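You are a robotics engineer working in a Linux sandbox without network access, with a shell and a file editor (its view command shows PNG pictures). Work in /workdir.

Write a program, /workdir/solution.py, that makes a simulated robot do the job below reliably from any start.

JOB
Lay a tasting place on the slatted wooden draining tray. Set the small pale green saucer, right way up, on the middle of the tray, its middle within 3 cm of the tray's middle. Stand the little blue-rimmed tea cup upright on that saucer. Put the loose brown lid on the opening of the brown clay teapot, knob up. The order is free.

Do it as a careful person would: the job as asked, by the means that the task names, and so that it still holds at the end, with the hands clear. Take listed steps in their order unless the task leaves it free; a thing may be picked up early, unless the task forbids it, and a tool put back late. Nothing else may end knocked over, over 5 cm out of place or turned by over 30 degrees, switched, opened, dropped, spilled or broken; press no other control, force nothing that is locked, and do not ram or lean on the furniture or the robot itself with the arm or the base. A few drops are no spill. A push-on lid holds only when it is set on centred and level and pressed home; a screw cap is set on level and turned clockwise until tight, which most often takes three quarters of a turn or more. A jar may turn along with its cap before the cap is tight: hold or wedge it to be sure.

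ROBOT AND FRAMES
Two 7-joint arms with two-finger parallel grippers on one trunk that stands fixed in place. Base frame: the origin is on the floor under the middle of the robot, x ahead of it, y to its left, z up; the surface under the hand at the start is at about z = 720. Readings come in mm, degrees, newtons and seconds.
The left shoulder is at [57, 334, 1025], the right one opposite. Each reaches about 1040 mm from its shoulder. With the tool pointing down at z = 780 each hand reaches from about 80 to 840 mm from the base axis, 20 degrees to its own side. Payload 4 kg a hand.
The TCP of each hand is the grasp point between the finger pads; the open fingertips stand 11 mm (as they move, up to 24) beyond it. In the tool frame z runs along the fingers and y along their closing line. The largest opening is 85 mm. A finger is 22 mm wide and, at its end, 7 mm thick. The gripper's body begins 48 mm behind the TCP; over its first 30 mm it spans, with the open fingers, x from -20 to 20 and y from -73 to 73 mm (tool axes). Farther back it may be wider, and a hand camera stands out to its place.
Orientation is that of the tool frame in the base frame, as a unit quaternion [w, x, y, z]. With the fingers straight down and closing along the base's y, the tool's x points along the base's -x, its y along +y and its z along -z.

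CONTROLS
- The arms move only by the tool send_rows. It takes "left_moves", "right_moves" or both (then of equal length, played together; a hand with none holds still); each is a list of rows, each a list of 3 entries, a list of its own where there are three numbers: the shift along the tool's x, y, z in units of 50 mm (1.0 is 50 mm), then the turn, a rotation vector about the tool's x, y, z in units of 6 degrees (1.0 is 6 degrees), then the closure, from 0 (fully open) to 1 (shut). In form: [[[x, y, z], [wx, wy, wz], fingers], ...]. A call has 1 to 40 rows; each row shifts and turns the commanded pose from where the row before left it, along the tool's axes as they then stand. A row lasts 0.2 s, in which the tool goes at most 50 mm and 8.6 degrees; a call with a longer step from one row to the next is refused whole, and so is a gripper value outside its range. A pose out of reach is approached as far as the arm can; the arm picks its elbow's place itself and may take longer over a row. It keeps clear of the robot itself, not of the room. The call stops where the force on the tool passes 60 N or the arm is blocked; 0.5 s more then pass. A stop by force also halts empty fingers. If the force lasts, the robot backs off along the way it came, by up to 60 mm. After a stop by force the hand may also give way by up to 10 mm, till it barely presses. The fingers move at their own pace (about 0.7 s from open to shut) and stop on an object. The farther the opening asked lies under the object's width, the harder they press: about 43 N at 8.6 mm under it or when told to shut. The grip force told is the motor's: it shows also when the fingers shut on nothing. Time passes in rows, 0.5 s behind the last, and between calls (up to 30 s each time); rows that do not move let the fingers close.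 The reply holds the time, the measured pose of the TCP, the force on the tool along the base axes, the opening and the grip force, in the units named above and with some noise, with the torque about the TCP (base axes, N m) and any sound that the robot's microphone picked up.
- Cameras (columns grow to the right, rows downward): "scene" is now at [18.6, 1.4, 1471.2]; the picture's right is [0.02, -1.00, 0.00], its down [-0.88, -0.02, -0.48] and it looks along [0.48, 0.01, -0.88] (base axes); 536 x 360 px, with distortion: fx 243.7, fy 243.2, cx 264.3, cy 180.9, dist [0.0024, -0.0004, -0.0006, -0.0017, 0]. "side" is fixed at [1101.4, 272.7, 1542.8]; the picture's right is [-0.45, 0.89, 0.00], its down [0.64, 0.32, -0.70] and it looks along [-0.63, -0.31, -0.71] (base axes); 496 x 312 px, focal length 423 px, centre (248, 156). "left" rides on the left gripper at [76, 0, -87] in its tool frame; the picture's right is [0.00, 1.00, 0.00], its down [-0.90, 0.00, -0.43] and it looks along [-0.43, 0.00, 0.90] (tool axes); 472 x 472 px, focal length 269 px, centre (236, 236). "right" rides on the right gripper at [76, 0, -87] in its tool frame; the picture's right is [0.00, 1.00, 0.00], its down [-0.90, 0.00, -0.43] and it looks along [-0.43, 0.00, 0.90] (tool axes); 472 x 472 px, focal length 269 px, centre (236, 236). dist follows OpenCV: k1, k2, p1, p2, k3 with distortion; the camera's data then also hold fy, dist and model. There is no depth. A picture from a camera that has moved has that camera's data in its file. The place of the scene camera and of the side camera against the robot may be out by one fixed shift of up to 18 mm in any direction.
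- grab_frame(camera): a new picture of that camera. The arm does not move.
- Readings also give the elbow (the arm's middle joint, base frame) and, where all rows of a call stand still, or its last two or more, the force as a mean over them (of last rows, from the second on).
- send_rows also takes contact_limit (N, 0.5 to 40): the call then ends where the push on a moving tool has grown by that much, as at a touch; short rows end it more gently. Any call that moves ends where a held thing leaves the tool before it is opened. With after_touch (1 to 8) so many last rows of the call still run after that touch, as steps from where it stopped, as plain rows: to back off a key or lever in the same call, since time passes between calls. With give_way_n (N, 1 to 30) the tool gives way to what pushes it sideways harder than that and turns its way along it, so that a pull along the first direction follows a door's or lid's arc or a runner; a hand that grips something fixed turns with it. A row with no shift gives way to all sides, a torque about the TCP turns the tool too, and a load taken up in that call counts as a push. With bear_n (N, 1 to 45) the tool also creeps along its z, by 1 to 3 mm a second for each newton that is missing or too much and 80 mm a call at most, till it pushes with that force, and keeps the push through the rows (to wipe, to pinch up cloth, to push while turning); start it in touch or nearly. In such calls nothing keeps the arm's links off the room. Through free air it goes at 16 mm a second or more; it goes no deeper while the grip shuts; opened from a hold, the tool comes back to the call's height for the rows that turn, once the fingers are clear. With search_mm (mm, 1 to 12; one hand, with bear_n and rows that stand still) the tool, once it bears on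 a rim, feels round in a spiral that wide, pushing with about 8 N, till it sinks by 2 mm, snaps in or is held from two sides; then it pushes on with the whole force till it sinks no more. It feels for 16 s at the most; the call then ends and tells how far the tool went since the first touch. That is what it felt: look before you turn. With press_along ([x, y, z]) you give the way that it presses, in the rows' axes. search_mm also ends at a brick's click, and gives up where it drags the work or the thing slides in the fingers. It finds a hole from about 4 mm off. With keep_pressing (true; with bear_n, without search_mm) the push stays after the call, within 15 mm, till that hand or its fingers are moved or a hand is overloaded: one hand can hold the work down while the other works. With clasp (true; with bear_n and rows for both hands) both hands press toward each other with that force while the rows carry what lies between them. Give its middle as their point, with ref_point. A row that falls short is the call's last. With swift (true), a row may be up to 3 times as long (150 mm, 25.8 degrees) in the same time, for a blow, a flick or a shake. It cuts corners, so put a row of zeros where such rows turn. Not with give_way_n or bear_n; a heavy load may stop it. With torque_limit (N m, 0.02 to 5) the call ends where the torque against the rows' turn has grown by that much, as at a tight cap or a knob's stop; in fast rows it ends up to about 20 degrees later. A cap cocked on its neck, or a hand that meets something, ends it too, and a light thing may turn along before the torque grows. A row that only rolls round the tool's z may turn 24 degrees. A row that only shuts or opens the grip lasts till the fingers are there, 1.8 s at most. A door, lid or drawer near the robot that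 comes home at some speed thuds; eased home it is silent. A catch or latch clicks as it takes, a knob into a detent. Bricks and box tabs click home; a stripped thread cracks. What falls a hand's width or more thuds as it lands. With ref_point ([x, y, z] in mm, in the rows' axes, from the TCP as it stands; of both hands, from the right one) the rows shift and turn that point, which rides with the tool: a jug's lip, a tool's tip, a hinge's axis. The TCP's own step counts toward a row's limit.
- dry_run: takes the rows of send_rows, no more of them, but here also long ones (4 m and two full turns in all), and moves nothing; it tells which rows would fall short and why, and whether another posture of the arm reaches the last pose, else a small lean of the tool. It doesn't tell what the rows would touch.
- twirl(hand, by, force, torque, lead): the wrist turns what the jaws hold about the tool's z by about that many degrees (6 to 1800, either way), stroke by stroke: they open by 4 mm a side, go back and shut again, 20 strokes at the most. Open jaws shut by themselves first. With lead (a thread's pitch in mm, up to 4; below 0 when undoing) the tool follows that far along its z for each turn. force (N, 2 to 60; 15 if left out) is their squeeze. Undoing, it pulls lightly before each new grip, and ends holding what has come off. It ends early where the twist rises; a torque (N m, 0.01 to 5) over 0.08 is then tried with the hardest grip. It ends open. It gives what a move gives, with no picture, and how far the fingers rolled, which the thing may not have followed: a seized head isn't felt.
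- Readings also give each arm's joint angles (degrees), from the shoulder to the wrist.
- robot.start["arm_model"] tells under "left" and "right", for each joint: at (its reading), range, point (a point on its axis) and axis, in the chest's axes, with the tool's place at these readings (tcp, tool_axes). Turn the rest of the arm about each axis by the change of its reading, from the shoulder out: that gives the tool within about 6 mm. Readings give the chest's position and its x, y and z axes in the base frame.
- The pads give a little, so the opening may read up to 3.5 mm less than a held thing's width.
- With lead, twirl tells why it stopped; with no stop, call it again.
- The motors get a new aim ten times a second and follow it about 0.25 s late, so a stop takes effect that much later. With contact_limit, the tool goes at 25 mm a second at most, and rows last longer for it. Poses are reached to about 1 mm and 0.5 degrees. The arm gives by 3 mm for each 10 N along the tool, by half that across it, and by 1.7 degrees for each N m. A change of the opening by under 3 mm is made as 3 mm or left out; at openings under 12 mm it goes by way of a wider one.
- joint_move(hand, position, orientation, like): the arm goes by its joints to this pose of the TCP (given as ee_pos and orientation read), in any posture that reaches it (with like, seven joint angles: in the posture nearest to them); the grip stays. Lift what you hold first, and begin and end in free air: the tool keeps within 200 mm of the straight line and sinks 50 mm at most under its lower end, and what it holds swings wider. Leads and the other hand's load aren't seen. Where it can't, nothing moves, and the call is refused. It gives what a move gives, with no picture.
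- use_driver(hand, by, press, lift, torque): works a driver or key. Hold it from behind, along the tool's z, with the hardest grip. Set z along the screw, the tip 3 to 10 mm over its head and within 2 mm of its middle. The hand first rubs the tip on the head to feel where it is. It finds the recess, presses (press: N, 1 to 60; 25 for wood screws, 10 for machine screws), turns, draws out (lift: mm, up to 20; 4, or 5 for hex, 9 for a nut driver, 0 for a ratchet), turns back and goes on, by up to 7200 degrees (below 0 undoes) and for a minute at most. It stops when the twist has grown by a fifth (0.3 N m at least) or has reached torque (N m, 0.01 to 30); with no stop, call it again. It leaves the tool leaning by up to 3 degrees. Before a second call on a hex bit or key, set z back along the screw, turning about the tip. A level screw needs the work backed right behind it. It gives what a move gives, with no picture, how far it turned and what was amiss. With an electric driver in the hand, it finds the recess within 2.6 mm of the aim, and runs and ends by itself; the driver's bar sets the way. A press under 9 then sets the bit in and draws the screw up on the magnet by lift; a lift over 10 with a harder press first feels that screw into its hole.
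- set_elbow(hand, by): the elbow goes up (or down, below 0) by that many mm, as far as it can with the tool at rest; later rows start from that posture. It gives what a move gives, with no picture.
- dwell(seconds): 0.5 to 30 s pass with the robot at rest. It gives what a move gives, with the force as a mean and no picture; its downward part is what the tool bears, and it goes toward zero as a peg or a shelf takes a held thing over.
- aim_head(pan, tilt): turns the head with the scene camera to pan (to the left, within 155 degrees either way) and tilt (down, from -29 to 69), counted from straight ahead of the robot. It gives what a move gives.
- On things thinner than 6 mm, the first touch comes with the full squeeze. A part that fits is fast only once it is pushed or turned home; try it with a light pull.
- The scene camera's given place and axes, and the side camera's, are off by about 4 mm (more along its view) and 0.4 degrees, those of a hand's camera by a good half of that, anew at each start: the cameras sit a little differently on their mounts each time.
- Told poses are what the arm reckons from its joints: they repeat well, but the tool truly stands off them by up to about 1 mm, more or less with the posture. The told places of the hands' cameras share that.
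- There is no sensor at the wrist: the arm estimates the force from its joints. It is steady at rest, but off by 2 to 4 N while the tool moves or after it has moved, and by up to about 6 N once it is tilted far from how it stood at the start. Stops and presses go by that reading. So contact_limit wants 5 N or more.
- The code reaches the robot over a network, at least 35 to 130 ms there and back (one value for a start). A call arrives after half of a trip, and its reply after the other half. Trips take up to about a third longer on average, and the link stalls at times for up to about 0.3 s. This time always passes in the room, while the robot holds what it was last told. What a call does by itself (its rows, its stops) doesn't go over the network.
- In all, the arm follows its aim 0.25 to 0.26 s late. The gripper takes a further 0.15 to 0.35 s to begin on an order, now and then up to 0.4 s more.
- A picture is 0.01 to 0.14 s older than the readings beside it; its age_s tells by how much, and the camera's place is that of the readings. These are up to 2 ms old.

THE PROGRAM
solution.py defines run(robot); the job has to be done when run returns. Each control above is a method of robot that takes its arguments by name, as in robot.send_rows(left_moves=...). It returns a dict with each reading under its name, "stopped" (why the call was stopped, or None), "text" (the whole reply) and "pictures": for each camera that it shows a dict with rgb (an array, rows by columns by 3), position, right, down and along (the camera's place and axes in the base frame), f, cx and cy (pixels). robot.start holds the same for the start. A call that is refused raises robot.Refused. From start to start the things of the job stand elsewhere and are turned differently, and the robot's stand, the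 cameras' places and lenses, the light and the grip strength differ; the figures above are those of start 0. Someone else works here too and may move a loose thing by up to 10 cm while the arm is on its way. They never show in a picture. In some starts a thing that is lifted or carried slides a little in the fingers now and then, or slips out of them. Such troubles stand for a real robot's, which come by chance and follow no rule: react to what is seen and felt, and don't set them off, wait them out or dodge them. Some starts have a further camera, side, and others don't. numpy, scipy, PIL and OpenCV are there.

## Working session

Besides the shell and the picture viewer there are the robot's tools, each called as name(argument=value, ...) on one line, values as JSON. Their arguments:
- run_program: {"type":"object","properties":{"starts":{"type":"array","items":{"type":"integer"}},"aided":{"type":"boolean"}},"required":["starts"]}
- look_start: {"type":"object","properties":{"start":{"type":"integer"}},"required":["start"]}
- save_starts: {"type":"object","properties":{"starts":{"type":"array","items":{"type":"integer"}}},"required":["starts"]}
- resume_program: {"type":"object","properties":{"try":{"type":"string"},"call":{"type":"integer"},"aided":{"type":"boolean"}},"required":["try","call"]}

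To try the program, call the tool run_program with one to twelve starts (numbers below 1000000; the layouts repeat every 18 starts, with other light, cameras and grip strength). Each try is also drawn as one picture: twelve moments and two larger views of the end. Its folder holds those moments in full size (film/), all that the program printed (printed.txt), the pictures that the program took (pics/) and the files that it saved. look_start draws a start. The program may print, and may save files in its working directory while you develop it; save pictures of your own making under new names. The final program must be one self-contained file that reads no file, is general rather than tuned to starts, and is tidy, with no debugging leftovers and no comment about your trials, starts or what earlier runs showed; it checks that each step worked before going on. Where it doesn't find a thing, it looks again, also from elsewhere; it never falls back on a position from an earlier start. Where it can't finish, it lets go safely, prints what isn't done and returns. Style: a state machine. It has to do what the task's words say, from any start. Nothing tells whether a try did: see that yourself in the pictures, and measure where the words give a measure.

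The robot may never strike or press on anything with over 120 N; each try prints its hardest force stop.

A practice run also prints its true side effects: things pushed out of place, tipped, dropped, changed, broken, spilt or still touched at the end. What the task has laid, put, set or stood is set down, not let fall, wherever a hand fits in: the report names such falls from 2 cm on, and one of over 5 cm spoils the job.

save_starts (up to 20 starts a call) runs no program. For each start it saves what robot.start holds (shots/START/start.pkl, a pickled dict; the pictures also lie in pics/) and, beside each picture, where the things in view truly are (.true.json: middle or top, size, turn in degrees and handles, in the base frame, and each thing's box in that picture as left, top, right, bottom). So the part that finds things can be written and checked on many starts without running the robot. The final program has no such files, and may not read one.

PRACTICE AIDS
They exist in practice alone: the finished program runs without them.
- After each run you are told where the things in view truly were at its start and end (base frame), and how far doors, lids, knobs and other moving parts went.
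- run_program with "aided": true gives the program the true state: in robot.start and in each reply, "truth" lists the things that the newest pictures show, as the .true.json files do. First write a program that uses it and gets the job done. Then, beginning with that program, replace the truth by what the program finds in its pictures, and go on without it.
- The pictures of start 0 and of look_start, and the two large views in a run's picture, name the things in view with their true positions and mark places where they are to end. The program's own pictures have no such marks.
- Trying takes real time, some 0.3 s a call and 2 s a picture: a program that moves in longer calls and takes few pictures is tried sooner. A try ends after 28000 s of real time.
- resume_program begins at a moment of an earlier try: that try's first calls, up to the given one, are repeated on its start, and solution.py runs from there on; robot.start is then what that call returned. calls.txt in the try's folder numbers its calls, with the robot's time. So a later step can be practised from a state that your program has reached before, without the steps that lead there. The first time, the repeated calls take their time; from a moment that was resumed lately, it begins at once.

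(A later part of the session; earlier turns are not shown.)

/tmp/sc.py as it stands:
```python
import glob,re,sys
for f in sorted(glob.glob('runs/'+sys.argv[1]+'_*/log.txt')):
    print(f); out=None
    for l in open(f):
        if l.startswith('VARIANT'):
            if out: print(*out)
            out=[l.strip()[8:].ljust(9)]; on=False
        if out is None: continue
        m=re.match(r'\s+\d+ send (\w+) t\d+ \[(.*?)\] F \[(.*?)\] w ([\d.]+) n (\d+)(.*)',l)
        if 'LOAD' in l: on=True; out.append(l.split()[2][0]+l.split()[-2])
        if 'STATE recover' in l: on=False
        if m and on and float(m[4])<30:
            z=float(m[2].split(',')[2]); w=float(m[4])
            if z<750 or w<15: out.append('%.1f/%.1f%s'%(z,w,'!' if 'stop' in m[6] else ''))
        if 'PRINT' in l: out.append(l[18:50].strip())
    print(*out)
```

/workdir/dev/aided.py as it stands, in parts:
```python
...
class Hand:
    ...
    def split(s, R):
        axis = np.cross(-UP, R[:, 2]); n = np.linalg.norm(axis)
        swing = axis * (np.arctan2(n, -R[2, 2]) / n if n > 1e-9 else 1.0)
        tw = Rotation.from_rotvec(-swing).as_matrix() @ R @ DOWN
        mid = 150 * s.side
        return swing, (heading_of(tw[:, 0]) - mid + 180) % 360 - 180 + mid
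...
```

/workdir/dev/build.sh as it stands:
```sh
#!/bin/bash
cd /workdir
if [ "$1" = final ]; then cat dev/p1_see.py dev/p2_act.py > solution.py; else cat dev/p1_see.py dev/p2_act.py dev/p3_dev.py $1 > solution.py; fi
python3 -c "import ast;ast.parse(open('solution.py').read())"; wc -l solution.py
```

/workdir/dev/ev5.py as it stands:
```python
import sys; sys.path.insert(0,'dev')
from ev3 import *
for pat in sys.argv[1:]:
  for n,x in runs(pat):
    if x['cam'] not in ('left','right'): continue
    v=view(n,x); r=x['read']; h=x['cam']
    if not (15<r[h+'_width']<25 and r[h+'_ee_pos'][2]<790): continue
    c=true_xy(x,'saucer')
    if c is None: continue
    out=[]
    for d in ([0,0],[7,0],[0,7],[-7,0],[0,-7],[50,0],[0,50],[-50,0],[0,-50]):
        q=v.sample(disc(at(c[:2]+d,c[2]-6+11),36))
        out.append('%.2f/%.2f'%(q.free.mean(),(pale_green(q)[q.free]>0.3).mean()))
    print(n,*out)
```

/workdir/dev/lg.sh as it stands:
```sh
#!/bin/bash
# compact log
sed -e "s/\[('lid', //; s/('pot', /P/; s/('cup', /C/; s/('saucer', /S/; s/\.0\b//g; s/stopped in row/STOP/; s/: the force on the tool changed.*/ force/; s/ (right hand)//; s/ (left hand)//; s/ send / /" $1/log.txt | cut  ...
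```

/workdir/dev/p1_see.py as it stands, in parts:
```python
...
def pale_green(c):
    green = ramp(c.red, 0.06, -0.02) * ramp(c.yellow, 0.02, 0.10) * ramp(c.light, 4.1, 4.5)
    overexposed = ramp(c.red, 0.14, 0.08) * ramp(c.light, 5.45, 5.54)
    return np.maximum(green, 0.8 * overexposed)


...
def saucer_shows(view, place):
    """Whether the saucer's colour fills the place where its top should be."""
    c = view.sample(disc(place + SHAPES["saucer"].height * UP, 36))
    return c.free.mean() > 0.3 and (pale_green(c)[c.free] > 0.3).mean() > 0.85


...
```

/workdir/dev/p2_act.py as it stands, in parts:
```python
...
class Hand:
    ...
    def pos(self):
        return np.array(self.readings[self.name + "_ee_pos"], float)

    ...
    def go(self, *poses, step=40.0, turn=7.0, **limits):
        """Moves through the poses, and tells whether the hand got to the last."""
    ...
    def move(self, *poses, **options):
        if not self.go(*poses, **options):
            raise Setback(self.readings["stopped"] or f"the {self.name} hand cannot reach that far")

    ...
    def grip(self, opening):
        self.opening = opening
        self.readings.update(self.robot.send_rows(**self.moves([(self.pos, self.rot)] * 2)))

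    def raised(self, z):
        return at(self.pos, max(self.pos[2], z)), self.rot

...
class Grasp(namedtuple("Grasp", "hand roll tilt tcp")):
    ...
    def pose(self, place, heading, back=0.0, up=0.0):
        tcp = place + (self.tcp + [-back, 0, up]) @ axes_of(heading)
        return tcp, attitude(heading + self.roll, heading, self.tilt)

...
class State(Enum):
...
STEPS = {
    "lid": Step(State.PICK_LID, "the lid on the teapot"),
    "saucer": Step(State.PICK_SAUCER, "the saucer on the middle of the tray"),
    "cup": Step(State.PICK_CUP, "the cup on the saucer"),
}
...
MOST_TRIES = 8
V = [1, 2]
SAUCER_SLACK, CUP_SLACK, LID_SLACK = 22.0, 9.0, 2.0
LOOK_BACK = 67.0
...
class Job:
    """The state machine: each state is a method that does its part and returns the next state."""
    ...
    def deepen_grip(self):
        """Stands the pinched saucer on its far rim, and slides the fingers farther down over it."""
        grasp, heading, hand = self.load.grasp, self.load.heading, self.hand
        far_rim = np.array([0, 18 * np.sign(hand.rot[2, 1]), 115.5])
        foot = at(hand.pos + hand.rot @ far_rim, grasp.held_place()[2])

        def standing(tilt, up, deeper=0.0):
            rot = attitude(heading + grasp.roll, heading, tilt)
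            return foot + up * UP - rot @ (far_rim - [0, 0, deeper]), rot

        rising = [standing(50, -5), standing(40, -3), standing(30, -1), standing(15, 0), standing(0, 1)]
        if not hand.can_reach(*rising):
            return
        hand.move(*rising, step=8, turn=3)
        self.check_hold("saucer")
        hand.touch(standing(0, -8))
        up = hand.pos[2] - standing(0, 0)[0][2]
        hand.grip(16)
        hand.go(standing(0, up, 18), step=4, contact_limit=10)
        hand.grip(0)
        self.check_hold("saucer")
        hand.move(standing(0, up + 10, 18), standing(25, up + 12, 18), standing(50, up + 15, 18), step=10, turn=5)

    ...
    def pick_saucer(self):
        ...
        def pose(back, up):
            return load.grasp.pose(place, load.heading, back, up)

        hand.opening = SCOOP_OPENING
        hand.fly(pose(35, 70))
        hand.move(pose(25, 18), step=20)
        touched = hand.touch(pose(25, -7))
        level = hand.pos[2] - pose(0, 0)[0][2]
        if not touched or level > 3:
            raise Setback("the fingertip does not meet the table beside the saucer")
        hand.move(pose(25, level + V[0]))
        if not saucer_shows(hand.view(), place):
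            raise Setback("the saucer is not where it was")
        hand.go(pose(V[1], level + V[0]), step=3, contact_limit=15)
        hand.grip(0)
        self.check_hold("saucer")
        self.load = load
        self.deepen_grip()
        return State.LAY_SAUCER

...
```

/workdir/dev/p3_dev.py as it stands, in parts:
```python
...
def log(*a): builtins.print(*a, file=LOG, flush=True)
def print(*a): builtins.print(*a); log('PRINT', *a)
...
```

View /tmp/m.png

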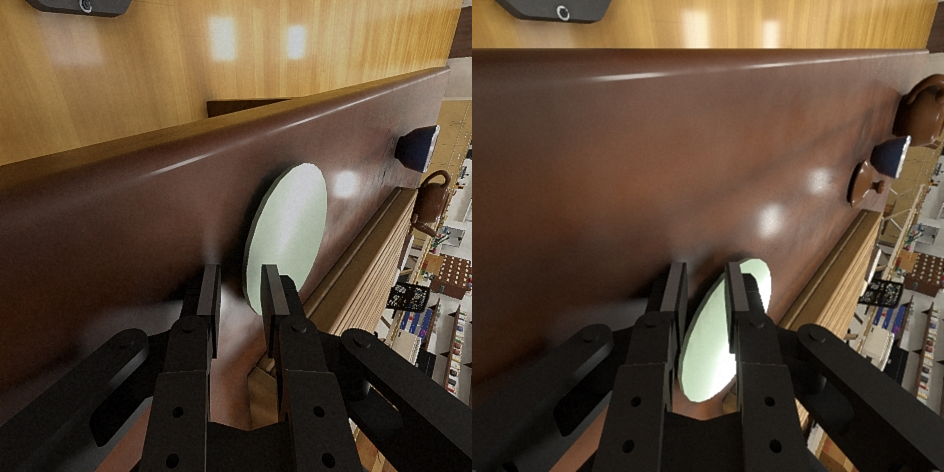

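```bash
cd /workdir && python3 - <<'E'
p='dev/p2_act.py'; s=open(p).read()
def rep(a,b):
    global s
    assert s.count(a)==1,(s.count(a),a)
    s=s.replace(a,b)
rep('''        hand.move(pose(25, level + V[0]))''','''        hand.move(pose(25, level + 0.5))''')
rep('''        hand.go(pose(V[1], level + V[0]), step=3, contact_limit=15)''','''        if not hand.go(pose(-5, level + 0.3), step=3, contact_limit=15):
            hand.move(hand.raised(hand.pos[2] + 1.5))
            hand.go(pose(-5, level + 1), step=3, contact_limit=15)''')
rep("V = [1, 2]\n","")
rep("hand.move(*rising, step=8, turn=3)","hand.move(*rising, step=14, turn=5)")
rep("hand.grip(16)","hand.grip(14)")
open(p,'w').write(s)
p='dev/p1_see.py'; s=open(p).read()
rep('''    """Whether the saucer's colour fills the place where its top should be."""''','''    """Whether something pale fills the place where the saucer's top should be."""''')
rep("(pale_green(c)[c.free] > 0.3).mean() > 0.85","((c.red < 0.14) & (c.light > 4.3))[c.free].mean() > 0.85")
open(p,'w').write(s)
E
sed -i 's/(pale_green(q)\[q.free\]>0.3).mean()/((q.red<0.14)\&(q.light>4.3))[q.free].mean()/' dev/ev5.py
python3 dev/ev5.py '016_*' '013_*' '012_*' '011_*' | grep -i saucer | python3 -c "
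import sys,numpy as np
R=[l.split() for l in sys.stdin]; a=np.array([[[float(v) for v in x.split('/')] for x in r[1:]] for r in R])
print(len(a)); print(np.nanmin(a[:,:5],axis=0)); print(np.nanmean((a[:,5:,0]>0.3)&(a[:,5:,1]>0.85),axis=0))"
cat > dev/x_scoop.py <<'E'


# dev: saucer only, scoop again and again
for _k in ('lid', 'cup'): del STEPS[_k]
MOST_TRIES = 6
_ps = Job.pick_saucer
def _pick(self):
    log('VARIANT', 0); self.scoop_headings = []
    return _ps(self)
Job.pick_saucer = _pick
Job.saucer_is_on = lambda self: False
Job.lay_saucer = lambda self: State.RECOVER
E
dev/build.sh dev/x_scoop.py
```

```text
73
[[0.21 0.98]
 [0.18 0.98]
 [0.13 0.97]
 [0.23 0.97]
 [0.34 0.98]]
[0.04109589 0.06849315 0.01369863 0.        ]
1120 solution.py
```

run_program(starts=[1,8,11,16,20,23], aided=true)

```text
start 1: the program ran to its end; ended at 379 s after 150 calls; force stops 0; side effects: none; picture: runs/017_start1/film.png
truly, at the start (base frame, mm): saucer middle [414.0, -250.0, 726.0], turned -51.0 degrees; slatted tea tray top top [639.0, -50.0, 755.0], turned -90.0 degrees; tea cup middle [419.0, -85.0, 741.0], turned 68.0 degrees; teapot lid middle [417.0, 54.0, 740.0], turned 4.0 degrees; clay teapot middle [427.0, 332.0, 760.0], turned 90.0 degrees; slatted tea tray middle [639.0, -50.0, 737.0], turned -90.0 degrees; leaf dish middle [719.0, 320.0, 738.0], turned -90.0 degrees
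truly, at the end (base frame, mm): saucer middle [429.0, -288.0, 726.0], turned -55.0 degrees; slatted tea tray top top [639.0, -50.0, 755.0], turned -90.0 degrees; tea cup middle [419.0, -85.0, 741.0], turned 68.0 degrees; teapot lid middle [417.0, 54.0, 740.0], turned 4.0 degrees; clay teapot middle [427.0, 332.0, 760.0], turned 90.0 degrees; tea cloth middle [562.0, -571.0, 723.0], its own corners [[414.0, -450.0, 723.0], [438.0, -709.0, 724.0], [700.0, -689.0, 724.0], [676.0, -430.0, 726.0]], 100% lying open
PICK_SAUCER: the fingertip does not meet the table beside the saucer
Not done: the saucer on the middle of the tray.

start 8: the program ran to its end; ended at 341 s after 157 calls; force stops 0; side effects: none; picture: runs/017_start8/film.png
truly, at the start (base frame, mm): saucer middle [450.0, -294.0, 726.0], turned -42.0 degrees; slatted tea tray top top [739.0, -100.0, 755.0], turned -90.0 degrees; tea cup middle [496.0, 101.0, 741.0], turned -12.0 degrees; teapot lid middle [512.0, 6.0, 740.0], turned 86.0 degrees; clay teapot middle [461.0, 268.0, 760.0], turned -136.0 degrees; slatted tea tray middle [739.0, -100.0, 737.0], turned -90.0 degrees; leaf dish middle [819.0, 270.0, 738.0], turned -90.0 degrees
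truly, at the end (base frame, mm): saucer middle [455.0, -282.0, 726.0], turned -42.0 degrees; slatted tea tray top top [739.0, -100.0, 755.0], turned -90.0 degrees; tea cup middle [496.0, 101.0, 741.0], turned -12.0 degrees; teapot lid middle [512.0, 6.0, 740.0], turned 86.0 degrees; clay teapot middle [461.0, 268.0, 760.0], turned -136.0 degrees; tea cloth middle [562.0, -621.0, 723.0], its own corners [[414.0, -500.0, 723.0], [438.0, -759.0, 724.0], [700.0, -738.0, 724.0], [676.0, -480.0, 726.0]], 100% lying open
Not done: the saucer on the middle of the tray.

start 11: the program ran to its end; ended at 329 s after 146 calls; force stops 0; side effects: none; picture: runs/017_start11/film.png
truly, at the start (base frame, mm): saucer middle [405.0, -198.0, 726.0], turned -70.0 degrees; slatted tea tray top top [700.0, -29.0, 755.0], turned -90.0 degrees; tea cup middle [384.0, 3.0, 741.0], turned 76.0 degrees; teapot lid middle [483.0, 164.0, 740.0], turned -52.0 degrees; clay teapot middle [568.0, 400.0, 760.0], turned -166.0 degrees; slatted tea tray middle [700.0, -29.0, 737.0], turned -90.0 degrees; leaf dish middle [780.0, 341.0, 738.0], turned -90.0 degrees
truly, at the end (base frame, mm): saucer middle [411.0, -188.0, 726.0], turned -75.0 degrees; slatted tea tray top top [700.0, -29.0, 755.0], turned -90.0 degrees; tea cup middle [384.0, 3.0, 741.0], turned 76.0 degrees; teapot lid middle [483.0, 164.0, 740.0], turned -52.0 degrees; clay teapot middle [568.0, 400.0, 760.0], turned -166.0 degrees; tea cloth middle [562.0, -621.0, 723.0], its own corners [[414.0, -500.0, 723.0], [438.0, -759.0, 724.0], [700.0, -739.0, 724.0], [676.0, -480.0, 726.0]], 100% lying open
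PICK_SAUCER: stopped in row 10 (left hand): the held thing left the tool; the commanded pose is now the measured one
Not done: the saucer on the middle of the tray.

start 16: the program ran to its end; ended at 329 s after 154 calls; force stops 0; side effects: none; picture: runs/017_start16/film.png
truly, at the start (base frame, mm): saucer middle [480.0, -278.0, 726.0], turned -138.0 degrees; slatted tea tray top top [710.0, -100.0, 755.0], turned -90.0 degrees; tea cup middle [491.0, 62.0, 741.0], turned 41.0 degrees; teapot lid middle [655.0, 183.0, 740.0], turned 114.0 degrees; clay teapot middle [723.0, 436.0, 760.0], turned -179.0 degrees; slatted tea tray middle [710.0, -100.0, 737.0], turned -90.0 degrees; leaf dish middle [790.0, 270.0, 738.0], turned -90.0 degrees
truly, at the end (base frame, mm): saucer middle [478.0, -219.0, 726.0], turned -151.0 degrees; slatted tea tray top top [710.0, -100.0, 755.0], turned -90.0 degrees; tea cup middle [491.0, 62.0, 741.0], turned 41.0 degrees; teapot lid middle [655.0, 183.0, 740.0], turned 114.0 degrees; clay teapot middle [723.0, 436.0, 760.0], turned -179.0 degrees; tea cloth middle [612.0, -621.0, 723.0], its own corners [[464.0, -500.0, 723.0], [488.0, -759.0, 724.0], [750.0, -739.0, 724.0], [726.0, -480.0, 726.0]], 100% lying open
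PICK_SAUCER: the saucer is not where it was
Not done: the saucer on the middle of the tray.

start 20: the program ran to its end; ended at 334 s after 157 calls; force stops 0; side effects: none; picture: runs/017_start20/film.png
truly, at the start (base frame, mm): saucer middle [578.0, -127.0, 726.0], turned 7.0 degrees; slatted tea tray top top [826.0, -50.0, 755.0], turned -90.0 degrees; tea cup middle [496.0, 95.0, 741.0], turned -144.0 degrees; teapot lid middle [602.0, 102.0, 740.0], turned -10.0 degrees; clay teapot middle [485.0, 355.0, 760.0], turned 159.0 degrees; slatted tea tray middle [826.0, -50.0, 737.0], turned -90.0 degrees; leaf dish middle [906.0, 320.0, 738.0], turned -90.0 degrees
truly, at the end (base frame, mm): saucer middle [533.0, -114.0, 726.0], turned 9.0 degrees; slatted tea tray top top [826.0, -50.0, 755.0], turned -90.0 degrees; tea cup middle [496.0, 95.0, 741.0], turned -144.0 degrees; teapot lid middle [602.0, 102.0, 740.0], turned -10.0 degrees; clay teapot middle [485.0, 355.0, 760.0], turned 159.0 degrees; tea cloth middle [612.0, -571.0, 723.0], its own corners [[464.0, -450.0, 723.0], [488.0, -709.0, 724.0], [750.0, -689.0, 724.0], [726.0, -430.0, 726.0]], 100% lying open
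Not done: the saucer on the middle of the tray.

start 23: the program ran to its end; ended at 377 s after 160 calls; force stops 0; side effects: saucer was let fall 2 cm into its place; picture: runs/017_start23/film.png
truly, at the start (base frame, mm): saucer middle [412.0, -270.0, 726.0], turned 61.0 degrees; slatted tea tray top top [700.0, 6.0, 755.0], turned -90.0 degrees; tea cup middle [509.0, -49.0, 741.0], turned -172.0 degrees; teapot lid middle [490.0, 217.0, 740.0], turned -26.0 degrees; clay teapot middle [441.0, 396.0, 760.0], turned 152.0 degrees; slatted tea tray middle [700.0, 6.0, 737.0], turned -90.0 degrees
truly, at the end (base frame, mm): saucer middle [415.0, -253.0, 726.0], turned 53.0 degrees; slatted tea tray top top [700.0, 6.0, 755.0], turned -90.0 degrees; tea cup middle [509.0, -49.0, 741.0], turned -172.0 degrees; teapot lid middle [490.0, 217.0, 740.0], turned -26.0 degrees; clay teapot middle [441.0, 396.0, 760.0], turned 152.0 degrees; tea cloth middle [562.0, -571.0, 723.0], its own corners [[414.0, -450.0, 723.0], [438.0, -709.0, 724.0], [700.0, -689.0, 724.0], [676.0, -430.0, 726.0]], 100% lying open
PICK_SAUCER: stopped in row 9 (right hand): the held thing left the tool; the commanded pose is now the measured one
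Not done: the saucer on the middle of the tray.
```

```bash
cd /workdir && sed -i 's/l.strip()\[8:\].ljust(9)/""/' /tmp/sc.py && python3 /tmp/sc.py 017; dev/lg.sh runs/017_start1 200 | grep -B5 "PRINT PICK" | cut -c1-170;  dev/lg.sh runs/017_start23 200 | tail -45 | cut -c1-150
```

```text
runs/017_start1/log.txt
 r87 747.6/19.3! 747.8/19.6 747.9/19.6 748.2/6.8 835.5/4.3 834.1/4.3! 834.1/14.0 816.4/14.0 816.2/10.8 782.8/9.5
 r102 747.6/19.6! 747.7/19.6 747.9/20.0 748.2/6.8 835.1/4.3 834.5/4.3! 834.5/14.0 815.9/14.0 815.9/10.8 783.4/10.1
 r101 747.7/19.6! 747.8/19.6 747.9/19.6 748.0/6.8 835.4/4.3 834.0/4.3! 834.0/14.0 816.5/14.0 816.2/10.8 782.5/10.8
 r99 748.0/19.6! 747.9/20.0 748.0/20.0 748.9/6.8 836.1/4.3 834.1/4.3! 834.1/14.0 816.0/14.0 815.8/11.2 782.5/9.5
 r98 745.1/20.0 the fingertip does not meet the
 r98 748.0/19.6! 747.9/19.6 748.1/19.6 748.5/6.8 836.5/4.0 835.6/4.0! 835.6/14.0 817.2/14.0 817.2/10.4 784.5/10.4 e saucer on the middle of the tr
runs/017_start11/log.txt
 l-102 747.9/20.1! 748.0/20.1 748.1/20.1 749.6/6.5 835.6/4.6 833.1/4.6! 832.9/14.1 814.2/14.1 814.2/10.6 782.4/8.7
 l-101 748.2/20.5! 748.2/20.5 748.2/20.5 749.3/6.5 835.3/4.6 834.4/4.6! 834.3/14.1 816.4/14.1 816.0/10.6 783.0/10.6
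 l-101 747.9/19.4! 747.8/19.8 748.0/19.8 749.7/6.5 814.6/0.0! stopped in row 10 (left hand):
 l-88 748.2/20.5! 748.2/20.1 748.5/20.5 749.6/6.5 835.8/4.6 833.3/4.6! 833.3/14.1 814.9/14.1 814.5/10.6 782.7/10.6
 l-103 748.1/20.1! 748.2/20.1 749.3/20.5 750.4/6.5 836.0/4.6 832.6/4.6 832.6/14.1 810.5/14.1 811.4/12.2 781.4/12.2
 l-102 748.0/20.1! 748.2/20.5 748.3/20.5 750.3/6.5 835.8/4.9 835.1/4.2! 835.1/14.1 815.0/14.1 814.7/11.0 783.7/11.0 e saucer on the middle of the tr
runs/017_start16/log.txt
 r82 748.0/19.8! 748.1/19.8 the saucer is not where it was
 r79 747.9/19.5! 748.0/19.8 747.9/19.8 749.9/6.4 836.2/4.5 833.4/4.5! 833.4/14.1 815.1/14.1 814.8/10.9 782.7/10.9
 r78 747.9/19.5! 748.0/19.5 748.2/19.5 749.5/6.4 834.8/4.5 833.3/4.5! 833.2/14.1 815.3/14.1 815.1/10.9 782.3/10.9
 r-43 748.4/19.8! 748.5/20.5 749.0/20.5 750.1/6.4 836.1/4.5 834.0/4.5! 834.0/14.1 815.8/14.1 815.5/10.9 783.2/10.2
 r77 748.2/20.5! 748.2/20.5 748.0/20.5 749.0/6.4 835.8/4.5 833.7/4.5! 833.7/14.1 815.5/14.1 815.2/10.9 782.8/10.9
 r91 747.8/19.2! 748.1/19.5 748.0/19.5 749.2/6.4 834.3/4.5 833.8/4.5! 833.8/14.1 815.8/14.1 815.4/10.9 783.2/10.9 e saucer on the middle of the tr
runs/017_start20/log.txt
 r-23 748.6/20.4! 748.5/20.4 748.6/20.4 749.4/6.4 837.1/4.5 834.3/4.5! 834.3/14.0 815.9/14.0 815.6/10.9 784.4/10.4
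 r-22 748.4/19.6! 748.4/19.9 748.5/19.9 749.7/6.7 836.1/4.5 833.2/4.5! 833.2/14.0 814.7/14.0 814.7/10.9 781.7/10.9
 r-22 748.5/19.9! 748.5/19.9 748.4/19.9 749.3/6.7 836.7/4.5 833.5/4.5! 833.6/14.0 814.5/14.0 814.9/11.2 782.7/11.2
 r-21 748.3/19.9! 748.4/20.4 748.9/20.4 749.4/6.4 835.5/4.5 833.6/4.5! 833.6/14.0 815.3/14.0 815.1/10.9 783.2/10.9
 r85 748.2/20.4! 748.2/20.4 748.3/20.4 749.0/5.9 835.7/4.5 833.5/4.5! 833.5/14.0 815.3/14.0 814.9/10.9 783.0/10.9
 r-36 748.2/19.9! 748.3/19.9 749.3/20.4 749.8/6.4 836.2/4.5 833.9/4.5! 834.2/14.0 815.0/14.0 815.0/10.9 782.0/10.9 e saucer on the middle of the tr
runs/017_start23/log.txt
 r85 748.2/20.0! 748.3/20.0 748.5/20.4 748.9/6.4 836.3/4.4 834.3/4.4! 834.4/14.0 816.3/14.0 816.0/10.8 783.4/10.8
 r84 748.0/19.6! 748.2/20.0 748.1/19.6 748.1/6.8 835.5/4.4 834.8/4.4! 834.7/14.0 816.3/14.0 816.3/10.8 784.4/10.8
 r83 748.1/19.6! 747.9/19.6 748.6/20.0 749.5/6.4 837.3/4.4 834.8/4.4! 834.8/14.0 816.5/14.0 816.3/10.8 783.5/10.8
 r82 748.3/20.0! 748.3/20.0 748.2/20.0 748.7/6.4 836.3/3.6 836.4/3.6! 837.8/14.0 817.7/14.0 817.6/10.0 785.1/10.0
 r-69 748.4/20.0! 748.4/20.4 749.0/20.4 749.2/5.6 837.6/4.0 836.0/4.0! 836.2/14.0 817.9/14.0 817.9/10.4 784.8/10.4
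 r82 748.2/20.0! 748.5/20.4 748.3/20.4 749.0/6.8 816.1/0.0! stopped in row 9 (right hand): e saucer on the middle of the tr
runs/017_start8/log.txt
 r-69 748.5/20.1! 748.2/20.1 748.9/20.4 749.6/6.5 836.3/4.4 834.7/4.4! 834.6/13.9 816.2/13.9 816.3/10.9 783.8/10.9
 r82 748.3/19.6! 748.4/20.1 748.8/20.1 749.4/6.8 837.4/4.4 835.0/4.4! 835.0/13.9 816.7/13.9 816.8/10.9 783.8/10.9
 r80 748.2/19.6! 748.2/19.6 748.2/20.1 748.5/6.8 836.5/4.4 833.6/4.4! 833.6/13.9 815.4/13.9 814.9/11.2 782.5/8.0
 r81 748.2/19.2! 748.1/19.6 748.1/19.6 749.4/6.8 836.1/4.4 834.1/4.4! 834.1/13.9 815.8/13.9 815.7/10.9 783.8/10.9
 r-70 748.3/20.1! 748.5/20.1 748.3/20.4 749.0/6.5 836.4/4.4 835.4/4.4! 835.4/13.9 817.4/13.9 817.4/10.4 783.9/10.4
 r-69 748.4/19.6! 748.2/20.1 748.4/20.1 749.0/6.8 835.8/4.1 835.7/4.1! 835.7/13.9 816.8/13.9 817.8/10.4 784.0/10.4 e saucer on the middle of the tr
  118 left t295 [423, 471.7, 1037.5] F [0.4, -0.5, -0.4] w 85.1 n 21 
  LOAD saucer right roll -90 tilt 50 hd 98 57
  120 right t302 [438.5, -362.6, 818.4] F [0.1, 1.5, 1.1] w 19.6 n 31 
  121 right t303 [436.5, -353, 766.9] F [-0.9, 0.6, 2.4] w 19.6 n 3 
  122 right t307 [437.3, -356.2, 745.1] F [-2.7, -1.1, 6.5] w 20 n 13 
PRINT PICK_SAUCER: the fingertip does not meet the table beside the saucer
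  PIC 127 13_pick_saucer.pkl right ([490, 217, 740], 0)), P([441, 396, 760], 0)), C([509, -49, 741], 0)), S([410, -295, 726], 0))]
  128 right t305 [395.7, -256.3, 749] F [-1.2, -0.4, 1.4] w 20.4 n 11 
  129 right t306 [395.8, -255.2, 749.2] F [-0.9, -0.1, 2.4] w 5.6 n 2 
  131 right t310 [425.8, -331.9, 837.6] F [0.2, 0.4, -0.1] w 4 n 14 
  132 right t311 [426, -331.8, 836] F [-0.1, -0.2, 0] w 4 n 5 STOP 3 force
  133 right t312 [425.9, -332.7, 836.2] F [0.1, 0.3, 0] w 14 n 2 
  134 right t314 [425.6, -330.7, 817.9] F [0.4, -0.6, 0.7] w 14 n 5 
  135 right t315 [425.4, -330.9, 817.9] F [0.4, -0.5, 0.6] w 10.4 n 2 
  136 right t318 [401, -268.5, 784.8] F [-0.1, -1.2, 1] w 10.4 n 13 
STATE recover call 136
  137 right t320 [401.6, -268.8, 847.2] F [-0.8, -0.8, 0.9] w 10.4 n 7 
  138 right t321 [393.9, -250.1, 823.2] F [-1, -1.5, 2.2] w 10.4 n 2 
  139 right t329 [394, -251, 758.7] F [-1.2, -1.6, 4] w 10.4 n 40 STOP 35 force
  140 right t330 [394.1, -251, 758.7] F [-0.5, -1.6, 1.2] w 20.4 n 2 
  141 right t332 [381.7, -218.3, 750.8] F [-0.8, -2.2, 1.4] w 20.4 n 7 
  142 right t334 [381.5, -218.8, 810.3] F [-0.5, -0.8, 1.8] w 20.4 n 4 
  143 right t335 [369.8, -190.1, 835.9] F [0, -2.4, 2.6] w 20.4 n 5 
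STATE decide call 143
VARIANT 0
STATE pick_saucer call 143
  VERIFY saucer False
  144 right t339 [420.9, -470.8, 1040.3] F [1.3, -1.7, 1.7] w 20.4 n 12 
  145 left t344 [379.8, -294.5, 919.3] F [-1.3, 1.1, 0.7] w 85.2 n 22 
  PIC 146 14_pick_saucer.pkl left ([490, 217, 740], 0)), P([441, 396, 760], 0)), C([509, -49, 741], 0)), S([413, -288, 726], 0))]
  SPOT saucer True [ 413.7 -288.   720. ] ([413, -288, 726], 0) 
  147 left t350 [419.5, 469.8, 1037] F [-3.4, -2, -0.2] w 85.2 n 22 
  LOAD saucer right roll -90 tilt 50 hd 82 58
  149 right t356 [402.7, -369.7, 818.6] F [3.8, -2.3, 1.7] w 20.4 n 29 
  150 right t357 [403.4, -360.1, 766.6] F [3.1, -2.7, 3.1] w 20.4 n 3 
  151 right t360 [404.3, -361.1, 748.2] F [4.1, -2.1, 2.9] w 20 n 13 STOP 13 force
  152 right t361 [404, -360.1, 748.5] F [3.8, -2.8, 2.8] w 20.4 n 1 
  PIC 153 15_pick_saucer.pkl right ([490, 217, 740], 0)), P([441, 396, 760], 0)), C([509, -49, 741], 0)), S([413, -288, 726], 0))]
  154 right t364 [407.8, -329.5, 748.3] F [2.6, -3.6, 2.5] w 20.4 n 11 
  155 right t366 [408.8, -329.2, 749] F [4.1, -2.9, 2.4] w 6.8 n 2 
  157 right t368 [414, -293.1, 816.1] F [2.6, -2.4, 0.7] w 0 n 14 STOP 9: the held thing left the tool; the commanded pose is now the measured 
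PRINT PICK_SAUCER: STOP 9: the held thing left the tool; the commanded pose is now the measured one
STATE recover call 157
  158 right t369 [414, -293.2, 816.1] F [2.5, -2.8, 0.2] w 20 n 2 
  159 right t371 [411.3, -309.4, 852.5] F [2.2, -1.2, -0.8] w 20 n 4 
STATE decide call 159
STATE review call 159
STATE finish call 159
  160 right t377 [419.8, -469.5, 1039.6] F [0.1, -0.7, 0.7] w 20 n 27 
PRINT Not done: the saucer on the middle of the tray.
CPU 4.758996057
```

```bash
cd /workdir && cat dev/build.sh && wc -l dev/*.py && cat dev/p1_see.py
```

```text
#!/bin/bash
cd /workdir
if [ "$1" = final ]; then cat dev/p1_see.py dev/p2_act.py > solution.py; else cat dev/p1_see.py dev/p2_act.py dev/p3_dev.py $1 > solution.py; fi
python3 -c "import ast;ast.parse(open('solution.py').read())"; wc -l solution.py
  224 dev/aided.py
   17 dev/ana.py
   22 dev/col.py
   25 dev/col2.py
   22 dev/data.py
   22 dev/e1.py
   21 dev/e2.py
   28 dev/e3.py
   22 dev/e4.py
   32 dev/ev.py
   13 dev/ev2.py
   40 dev/ev3.py
   10 dev/ev4.py
   14 dev/ev5.py
   19 dev/ev6.py
   10 dev/feat.py
   59 dev/lib0.py
   17 dev/mask.py
   13 dev/mont.py
  333 dev/p1_see.py
  718 dev/p2_act.py
   57 dev/p3_dev.py
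   18 dev/rect.py
  108 dev/see.py
   12 dev/show.py
   10 dev/x_lidoff.py
   22 dev/x_map.py
   12 dev/x_scoop.py
   17 dev/x_search.py
 1937 total
"""Lays a tasting place: the lid on the teapot, the saucer on the tray, the cup on the saucer.

Lengths are in mm and angles in degrees. A thing's place is the point under its middle on which it
stands, in the base frame. A pose is a pair: the position of the TCP and the rotation of the tool.
"""
from collections import Counter, namedtuple
from enum import Enum, auto
from itertools import product

import cv2
import numpy as np
from scipy.ndimage import gaussian_filter, minimum_filter1d
from scipy.spatial.transform import Rotation

TABLE = 720.0
TRAY_TOP = TABLE + 35.0
TRAY_HALF = np.array([140.0, 220.0])
WORKSPACE = np.array([[230.0, -700.0], [1000.0, 700.0]])

# radius, height: the level circle by which a thing is seen. spread, top: the room that it takes up.
# steps: the ways in which (red, yellow, light) can change outward across that circle.
Shape = namedtuple("Shape", "radius height spread top steps")
SHAPES = {
    "lid": Shape(35.2, 7.5, 35.0, 40.0, [(-5, -9, 0), (-5, 0, 2.5), (-6, -4, -2)]),
    "pot": Shape(30.2, 76.0, 100.0, 80.0, [(0, 0, 1)]),
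    "saucer": Shape(50.6, 11.0, 50.0, 12.0, [(3, 0, -1)]),
    "cup": Shape(30.5, 42.0, 33.0, 43.0, [(-1, -1, -1)]),
}

LYING_TILT, LYING_MOUTH = 60.0, 34.5

UP = np.array([0.0, 0.0, 1.0])
TOOL_DOWN = np.diag([-1.0, 1.0, -1.0])
CAMERA = np.array([76.0, 0.0, -87.0])
CAMERA_SLANT = 25.0


# ---------------------------------------------------------------- geometry

def bearing(angle):
    """The level unit vector, or vectors, at this heading."""
    angle = np.radians(angle)
    return np.stack([np.cos(angle), np.sin(angle), 0 * angle], axis=-1)


def axes_of(heading):
    """The unit vectors ahead, to the left and up, as rows."""
    return np.array([bearing(heading), bearing(heading + 90), UP])


def heading_of(vector):
    return float(np.degrees(np.arctan2(vector[1], vector[0])))


def at(point, z):
    return np.array([point[0], point[1], z], float)


def apart(a, b):
    """The distance between two points, as seen from above."""
    return float(np.hypot(a[0] - b[0], a[1] - b[1]))


def ramp(value, zero, one):
    return np.clip((value - zero) / (one - zero), 0, 1)


def attitude(yaw, heading=0.0, tilt=0.0):
    """The tool pointing down and turned by yaw, its fingers then swung by tilt toward heading."""
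    swing = Rotation.from_rotvec(np.cross(bearing(heading), UP) * np.radians(tilt))
    return (swing * Rotation.from_euler("z", yaw, degrees=True)).as_matrix() @ TOOL_DOWN


def leaning(heading, tilt):
    """The fingers swung toward heading, closing across it, with the camera on that side."""
    return attitude(heading + 180, heading, tilt)


def tip_length(opening):
    """How far the fingertips stand beyond the TCP."""
    return np.sqrt(57.5 ** 2 - (opening / 2 - 5.5) ** 2) - 33.0


class Tray(namedtuple("Tray", "middle yaw")):
    def outside(self, point):
        """How far a point lies outside the tray's outline; below zero within it."""
        beyond = np.abs(axes_of(self.yaw)[:2] @ (point - self.middle)) - TRAY_HALF
        return float(np.linalg.norm(np.maximum(beyond, 0)) + min(beyond.max(), 0))


# ---------------------------------------------------------------- seeing

Colours = namedtuple("Colours", "red yellow light free")
Sighting = namedtuple("Sighting", "score place")
TABLE_COLOUR = np.array([0.31, 0.01], np.float32)


class View:
    """A hand camera's picture, as logarithmic colour ratios that shade and glare hardly change."""

    def __init__(self, picture, pose, opening, cast):
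        self.eye = np.array(picture["position"], float)
        self.axes = np.array([picture[key] for key in ("right", "down", "along")], float)
        self.focal = picture["f"]
        self.centre = np.array([picture["cx"], picture["cy"]])
        log = np.log(cv2.GaussianBlur(picture["rgb"].astype(np.float32), (0, 0), 0.8) + 6)
        red = log[..., 0] - log[..., 1]
        yellow = log[..., 1] - log[..., 2] - 0.6 * red
        self.layers = np.dstack([red, yellow, log[..., 1], self.past_fingers(red.shape, pose, opening)])
        self.cast = self.colour_cast() if cast is None else cast
        self.layers[..., :2] -= self.cast

    def past_fingers(self, size, pose, opening):
        """The mask of what the gripper doesn't hide."""
        half, tip = opening / 2, tip_length(opening)
        pad = [(half - 1, tip), (half + 8, tip), (half + 14, tip - 38), (half - 1, tip - 38)]
        links = [(half - 1, tip - 38), (half + 24, tip - 36), (85, -55), (0, -55)]
        free = np.ones(size, np.float32)
        for part in (pad, links):
            for side in (-1, 1):
                corners = np.array([[x, side * y, z] for x in (-12.5, 12.5) for y, z in part])
                outline = self.pixels(corners @ pose[1].T + pose[0]).astype(np.int32)
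                cv2.fillConvexPoly(free, cv2.convexHull(outline), 0.0)
        return free

    def colour_cast(self):
        red, yellow, _, free = np.moveaxis(self.layers, -1, 0)
        table = (free > 0) & (red > 0.12) & (np.abs(yellow) < 0.12)
        if table.mean() < 0.1:
            return np.zeros(2, np.float32)
        return np.median(self.layers[table][:, :2], axis=0) - TABLE_COLOUR

    def pixels(self, points):
        local = (points - self.eye) @ self.axes.T
        pixels = self.focal * local[..., :2] / np.maximum(local[..., 2:], 1e-3) + self.centre
        return pixels.clip(-4000, 4000).astype(np.float32)

    def sample(self, points):
        """The colours at a grid of points in the room."""
        values = cv2.remap(self.layers, self.pixels(points), None, cv2.INTER_LINEAR)
        red, yellow, light, free = np.ascontiguousarray(np.moveaxis(values, -1, 0))
        return Colours(red, yellow, light, free > 0.99)


class Plan:
    """A view laid flat on a level plane, for trying an outline at every cell of a region at once."""

    def __init__(self, view, z, region, margin, cell):
        self.z, self.cell, self.corner = z, cell, region[0]
        self.pad = int(margin / cell) + 1
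        self.size = np.ceil((region[1] - region[0]) / cell).astype(int)
        xs, ys = (low + cell * np.arange(-self.pad, n + self.pad) for low, n in zip(self.corner, self.size))
        self.colours = view.sample(np.stack(np.broadcast_arrays(xs[:, None], ys[None], z), axis=-1))

    def shifted(self, layer, offset):
        i, j = self.pad + np.rint(offset[:2] / self.cell).astype(int)
        return layer[i:i + self.size[0], j:j + self.size[1]]

    def outline_score(self, points, normals, gap, evidence, least):
        """The mean evidence along what shows of an outline, of which the share least has to show."""
        total, count = np.zeros(self.size, np.float32), np.zeros(self.size, np.float32)
        for point, normal in zip(points, normals):
            def beside(layer, outward):
                return self.shifted(layer, point + outward * normal)
            shows = beside(self.colours.free, -gap) & beside(self.colours.free, gap)
            total += shows * evidence(beside)
            count += shows
        return total / np.maximum(count, least * len(points)) * (0.8 + 0.2 * count / len(points))

    def peaks(self, score, count, spacing):
        score = cv2.GaussianBlur(score, (0, 0), 0.6)
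        for _ in range(count):
            i, j = np.unravel_index(score.argmax(), score.shape)
            yield float(score[i, j]), at(self.corner + self.cell * np.array([i, j]), self.z)
            cv2.circle(score, (int(j), int(i)), int(spacing / self.cell), 0.0, -1)


def clay(c):
    return ramp(c.yellow, 0.07, 0.15) * ramp(c.red, 0.26, 0.33) * ramp(c.light, 5.3, 5.0)


def wood(c):
    return ramp(c.yellow, 0.10, 0.18) * ramp(c.red, 0.37, 0.30) * ramp(c.red, -0.05, 0.03) * ramp(c.light, 3.9, 4.3)


def pale_green(c):
    green = ramp(c.red, 0.06, -0.02) * ramp(c.yellow, 0.02, 0.10) * ramp(c.light, 4.1, 4.5)
    overexposed = ramp(c.red, 0.14, 0.08) * ramp(c.light, 5.45, 5.54)
    return np.maximum(green, 0.8 * overexposed)


def white(c):
    return ramp(c.red, 0.20, 0.13) * ramp(c.yellow, -0.10, -0.03) * ramp(c.light, 3.9, 4.3)


def rim_evidence(kind, c):
    """What speaks for a thing's circle at a point, judged by the colours to either side of it."""
    if kind == "lid":
        like = clay(c)
        return lambda beside: ((0.7 * beside(like, -4) + 0.3 * beside(like, -14)) * (1 - beside(like, 4))
                               * ramp(beside(c.light, -14) - beside(c.light, -4), -0.7, -0.4))
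    if kind == "pot":
        like = clay(c)
        return lambda beside: (ramp(beside(c.light, 4) - beside(c.light, -4), 0.15, 0.5)
                               * np.maximum(beside(like, 5), beside(like, 12)))
    if kind == "saucer":
        like = pale_green(c)
        leafy = (c.free & (c.light < 4.2) & (c.red + c.yellow > -0.1)).astype(np.float32)
        plain = ramp(cv2.blur(leafy, (33, 33)), 0.12, 0.04)
        return lambda beside: beside(like, -4) * (1 - beside(like, 5)) * beside(plain, -SHAPES[kind].radius)
    like, warmth = white(c), c.red + c.yellow
    ring = cv2.erode(warmth, np.ones((3, 3)))
    return lambda beside: (beside(like, -7) * ramp(beside(warmth, -7) - beside(ring, 1), 0.03, 0.15)
                           * ramp(beside(warmth, 8) - beside(ring, 1), 0.0, 0.1))


def trace(view, kind, middle):
    """Fits a thing's level circle to the edge near middle.

    Gives the circle's middle, at the distance that its size tells, and the share of it that fits.
    """
    rays = bearing(np.arange(0, 360, 2.0))
    steps = np.transpose(SHAPES[kind].steps)
    middle, radius = np.array(middle, float), SHAPES[kind].radius
    pixel = np.linalg.norm(middle - view.eye) / view.focal
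    for reach in (7.0, max(3.5, 2.5 * pixel), 2.5 * pixel):
        radii = radius + np.arange(-reach - pixel, reach + pixel, pixel / 4)
        colours = view.sample(middle + rays[:, None] * radii[:, None])
        smooth = gaussian_filter(np.dstack(colours[:3]), (1.2, 1.5, 0), mode=("wrap", "nearest", "nearest"))
        edge = (np.gradient(smooth, axis=1) @ steps).max(axis=2).clip(1e-6)
        peak = edge.argmax(axis=1)
        shows = minimum_filter1d(colours.free.all(axis=1), 5, mode="wrap")
        rows = np.nonzero(shows & (peak > 2) & (peak < len(radii) - 3))[0]
        if len(rows) < 30:
            return middle, 0.0
        before, top, after = (edge[rows, peak[rows] + k] for k in (-1, 0, 1))
        found = radii[peak[rows]] + pixel / 8 * (before - after) / (before - 2 * top + after - 1e-9)
        design = np.column_stack([rays[rows, :2], np.ones(len(rows))])
        fit = np.array([0, 0, radius])
        for scale in (reach, reach / 2, pixel, pixel / 2, pixel / 2):
            weight = np.minimum(top, np.median(top)) / (1 + ((found - design @ fit) / scale) ** 2)
            fit = np.linalg.lstsq(design * weight[:, None], found * weight, rcond=None)[0]
        middle[:2] += fit[:2]
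        radius = fit[2]
    fitting = np.abs(found - design @ fit) < max(0.8 * pixel, 0.6)
    return view.eye + (middle - view.eye) * SHAPES[kind].radius / radius, fitting.sum() / len(rays)


def around(point, span):
    return np.array([point[:2] - span, point[:2] + span])


def see_round(view, kind, floor, region=WORKSPACE):
    """All that passes for a round thing standing at about that height, the likeliest first."""
    shape = SHAPES[kind]
    plan = Plan(view, floor + shape.height, region, shape.radius + 16, 2.0)
    rays = bearing(np.arange(0, 360, 11.25))
    score = plan.outline_score(shape.radius * rays, rays, 4, rim_evidence(kind, plan.colours), 0.5)
    sightings = []
    for likeness, guess in plan.peaks(score, 3, shape.radius):
        if likeness > 0.3:
            middle, share = trace(view, kind, guess)
            misfit = abs(middle[2] - guess[2]) / (view.eye[2] - guess[2])
            merit = likeness * ramp(share, 0.1, 0.6) * ramp(misfit, 0.2, 0.1)
            sightings.append(Sighting(float(merit), middle - shape.height * UP))
    return sorted(sightings, key=lambda s: -s.score)


def see_tray(view):
    """The best fit of the tray's outline, and how well it fits."""
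    plan = Plan(view, TRAY_TOP, WORKSPACE, 300, 5.0)
    like = cv2.GaussianBlur(cv2.morphologyEx(wood(plan.colours), cv2.MORPH_CLOSE, np.ones((3, 3))), (0, 0), 1.0)
    best = (0.0, None)
    for yaw in range(-90, 90, 3):
        points, normals = [], []
        for side in range(4):
            normal, along = bearing(yaw + 90 * side), bearing(yaw + 90 * side + 90)
            for share in np.linspace(-0.9, 0.9, 8):
                points.append(TRAY_HALF[side % 2] * normal + share * TRAY_HALF[1 - side % 2] * along)
                normals.append(normal)
        score = plan.outline_score(points, normals, 8, lambda beside: beside(like, -8) * (1 - beside(like, 8)), 0.6)
        merit, middle = next(plan.peaks(score, 1, 0))
        if merit > best[0]:
            best = (merit, Tray(middle, yaw))
    return best


def see_lying_cup(view, floor, region=WORKSPACE):
    """A cup on its side, by its blue wall and white mouth: the mouth's middle and the heading it faces."""
    plan = Plan(view, floor + LYING_MOUTH, region, 60, 1.5)
    c = plan.colours
    blue = ramp(c.red + c.yellow, -0.15, -0.3) * ramp(c.light, 3.0, 3.4) * c.free
    mass, wall = next(plan.peaks(plan.shifted(cv2.GaussianBlur(blue, (0, 0), 6), UP), 1, 0))
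    if mass < 0.35:
        return None
    _, labels = cv2.connectedComponents((white(c) * c.free > 0.5).astype(np.uint8), connectivity=4)
    cells = np.moveaxis(np.indices(labels.shape), 0, -1)
    points = plan.corner + plan.cell * (cells - plan.pad)
    near = labels[(np.linalg.norm(points - wall[:2], axis=-1) < 30) & (labels > 0)]
    if not near.size:
        return None
    mouth = points[labels == np.bincount(near).argmax()]
    middle = mouth.mean(axis=0)
    variances, axes = np.linalg.eigh(np.cov(mouth.T))
    if not 20 < 2 * np.sqrt(variances[1]) < 42:
        return None
    short = axes[:, 0] * np.sign(axes[:, 0] @ (middle - wall[:2]))
    return at(middle, plan.z), heading_of(short)


def disc(middle, radius):
    """A grid of points on a level disc, by heading and then by distance from the middle."""
    return middle + bearing(np.arange(0, 360, 5.0))[:, None] * np.arange(4.0, radius)[:, None]


def saucer_shows(view, place):
    """Whether something pale fills the place where the saucer's top should be."""
    c = view.sample(disc(place + SHAPES["saucer"].height * UP, 36))
    return c.free.mean() > 0.3 and ((c.red < 0.14) & (c.light > 4.3))[c.free].mean() > 0.85


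def mouth_is_covered(view, pot):
    """Whether the pot's opening shows clay all over, with no dark gap."""
    c = view.sample(disc(pot + SHAPES["pot"].height * UP, 46))
    shoulder = np.median(c.light[:, -10:])
    return c.free.mean() > 0.8 and clay(c)[c.free].mean() > 0.5 and (c.light[c.free] < shoulder - 0.7).mean() < 0.01


def bare_share(view, points):
    """How much of a patch shows the table itself, and not the floor beyond its edge."""
    c = view.sample(points[None])
    table = (c.yellow < 0.1) & ((c.red > 0.15) | (c.light > 4.8))
    return float((table | ~c.free).mean())
```

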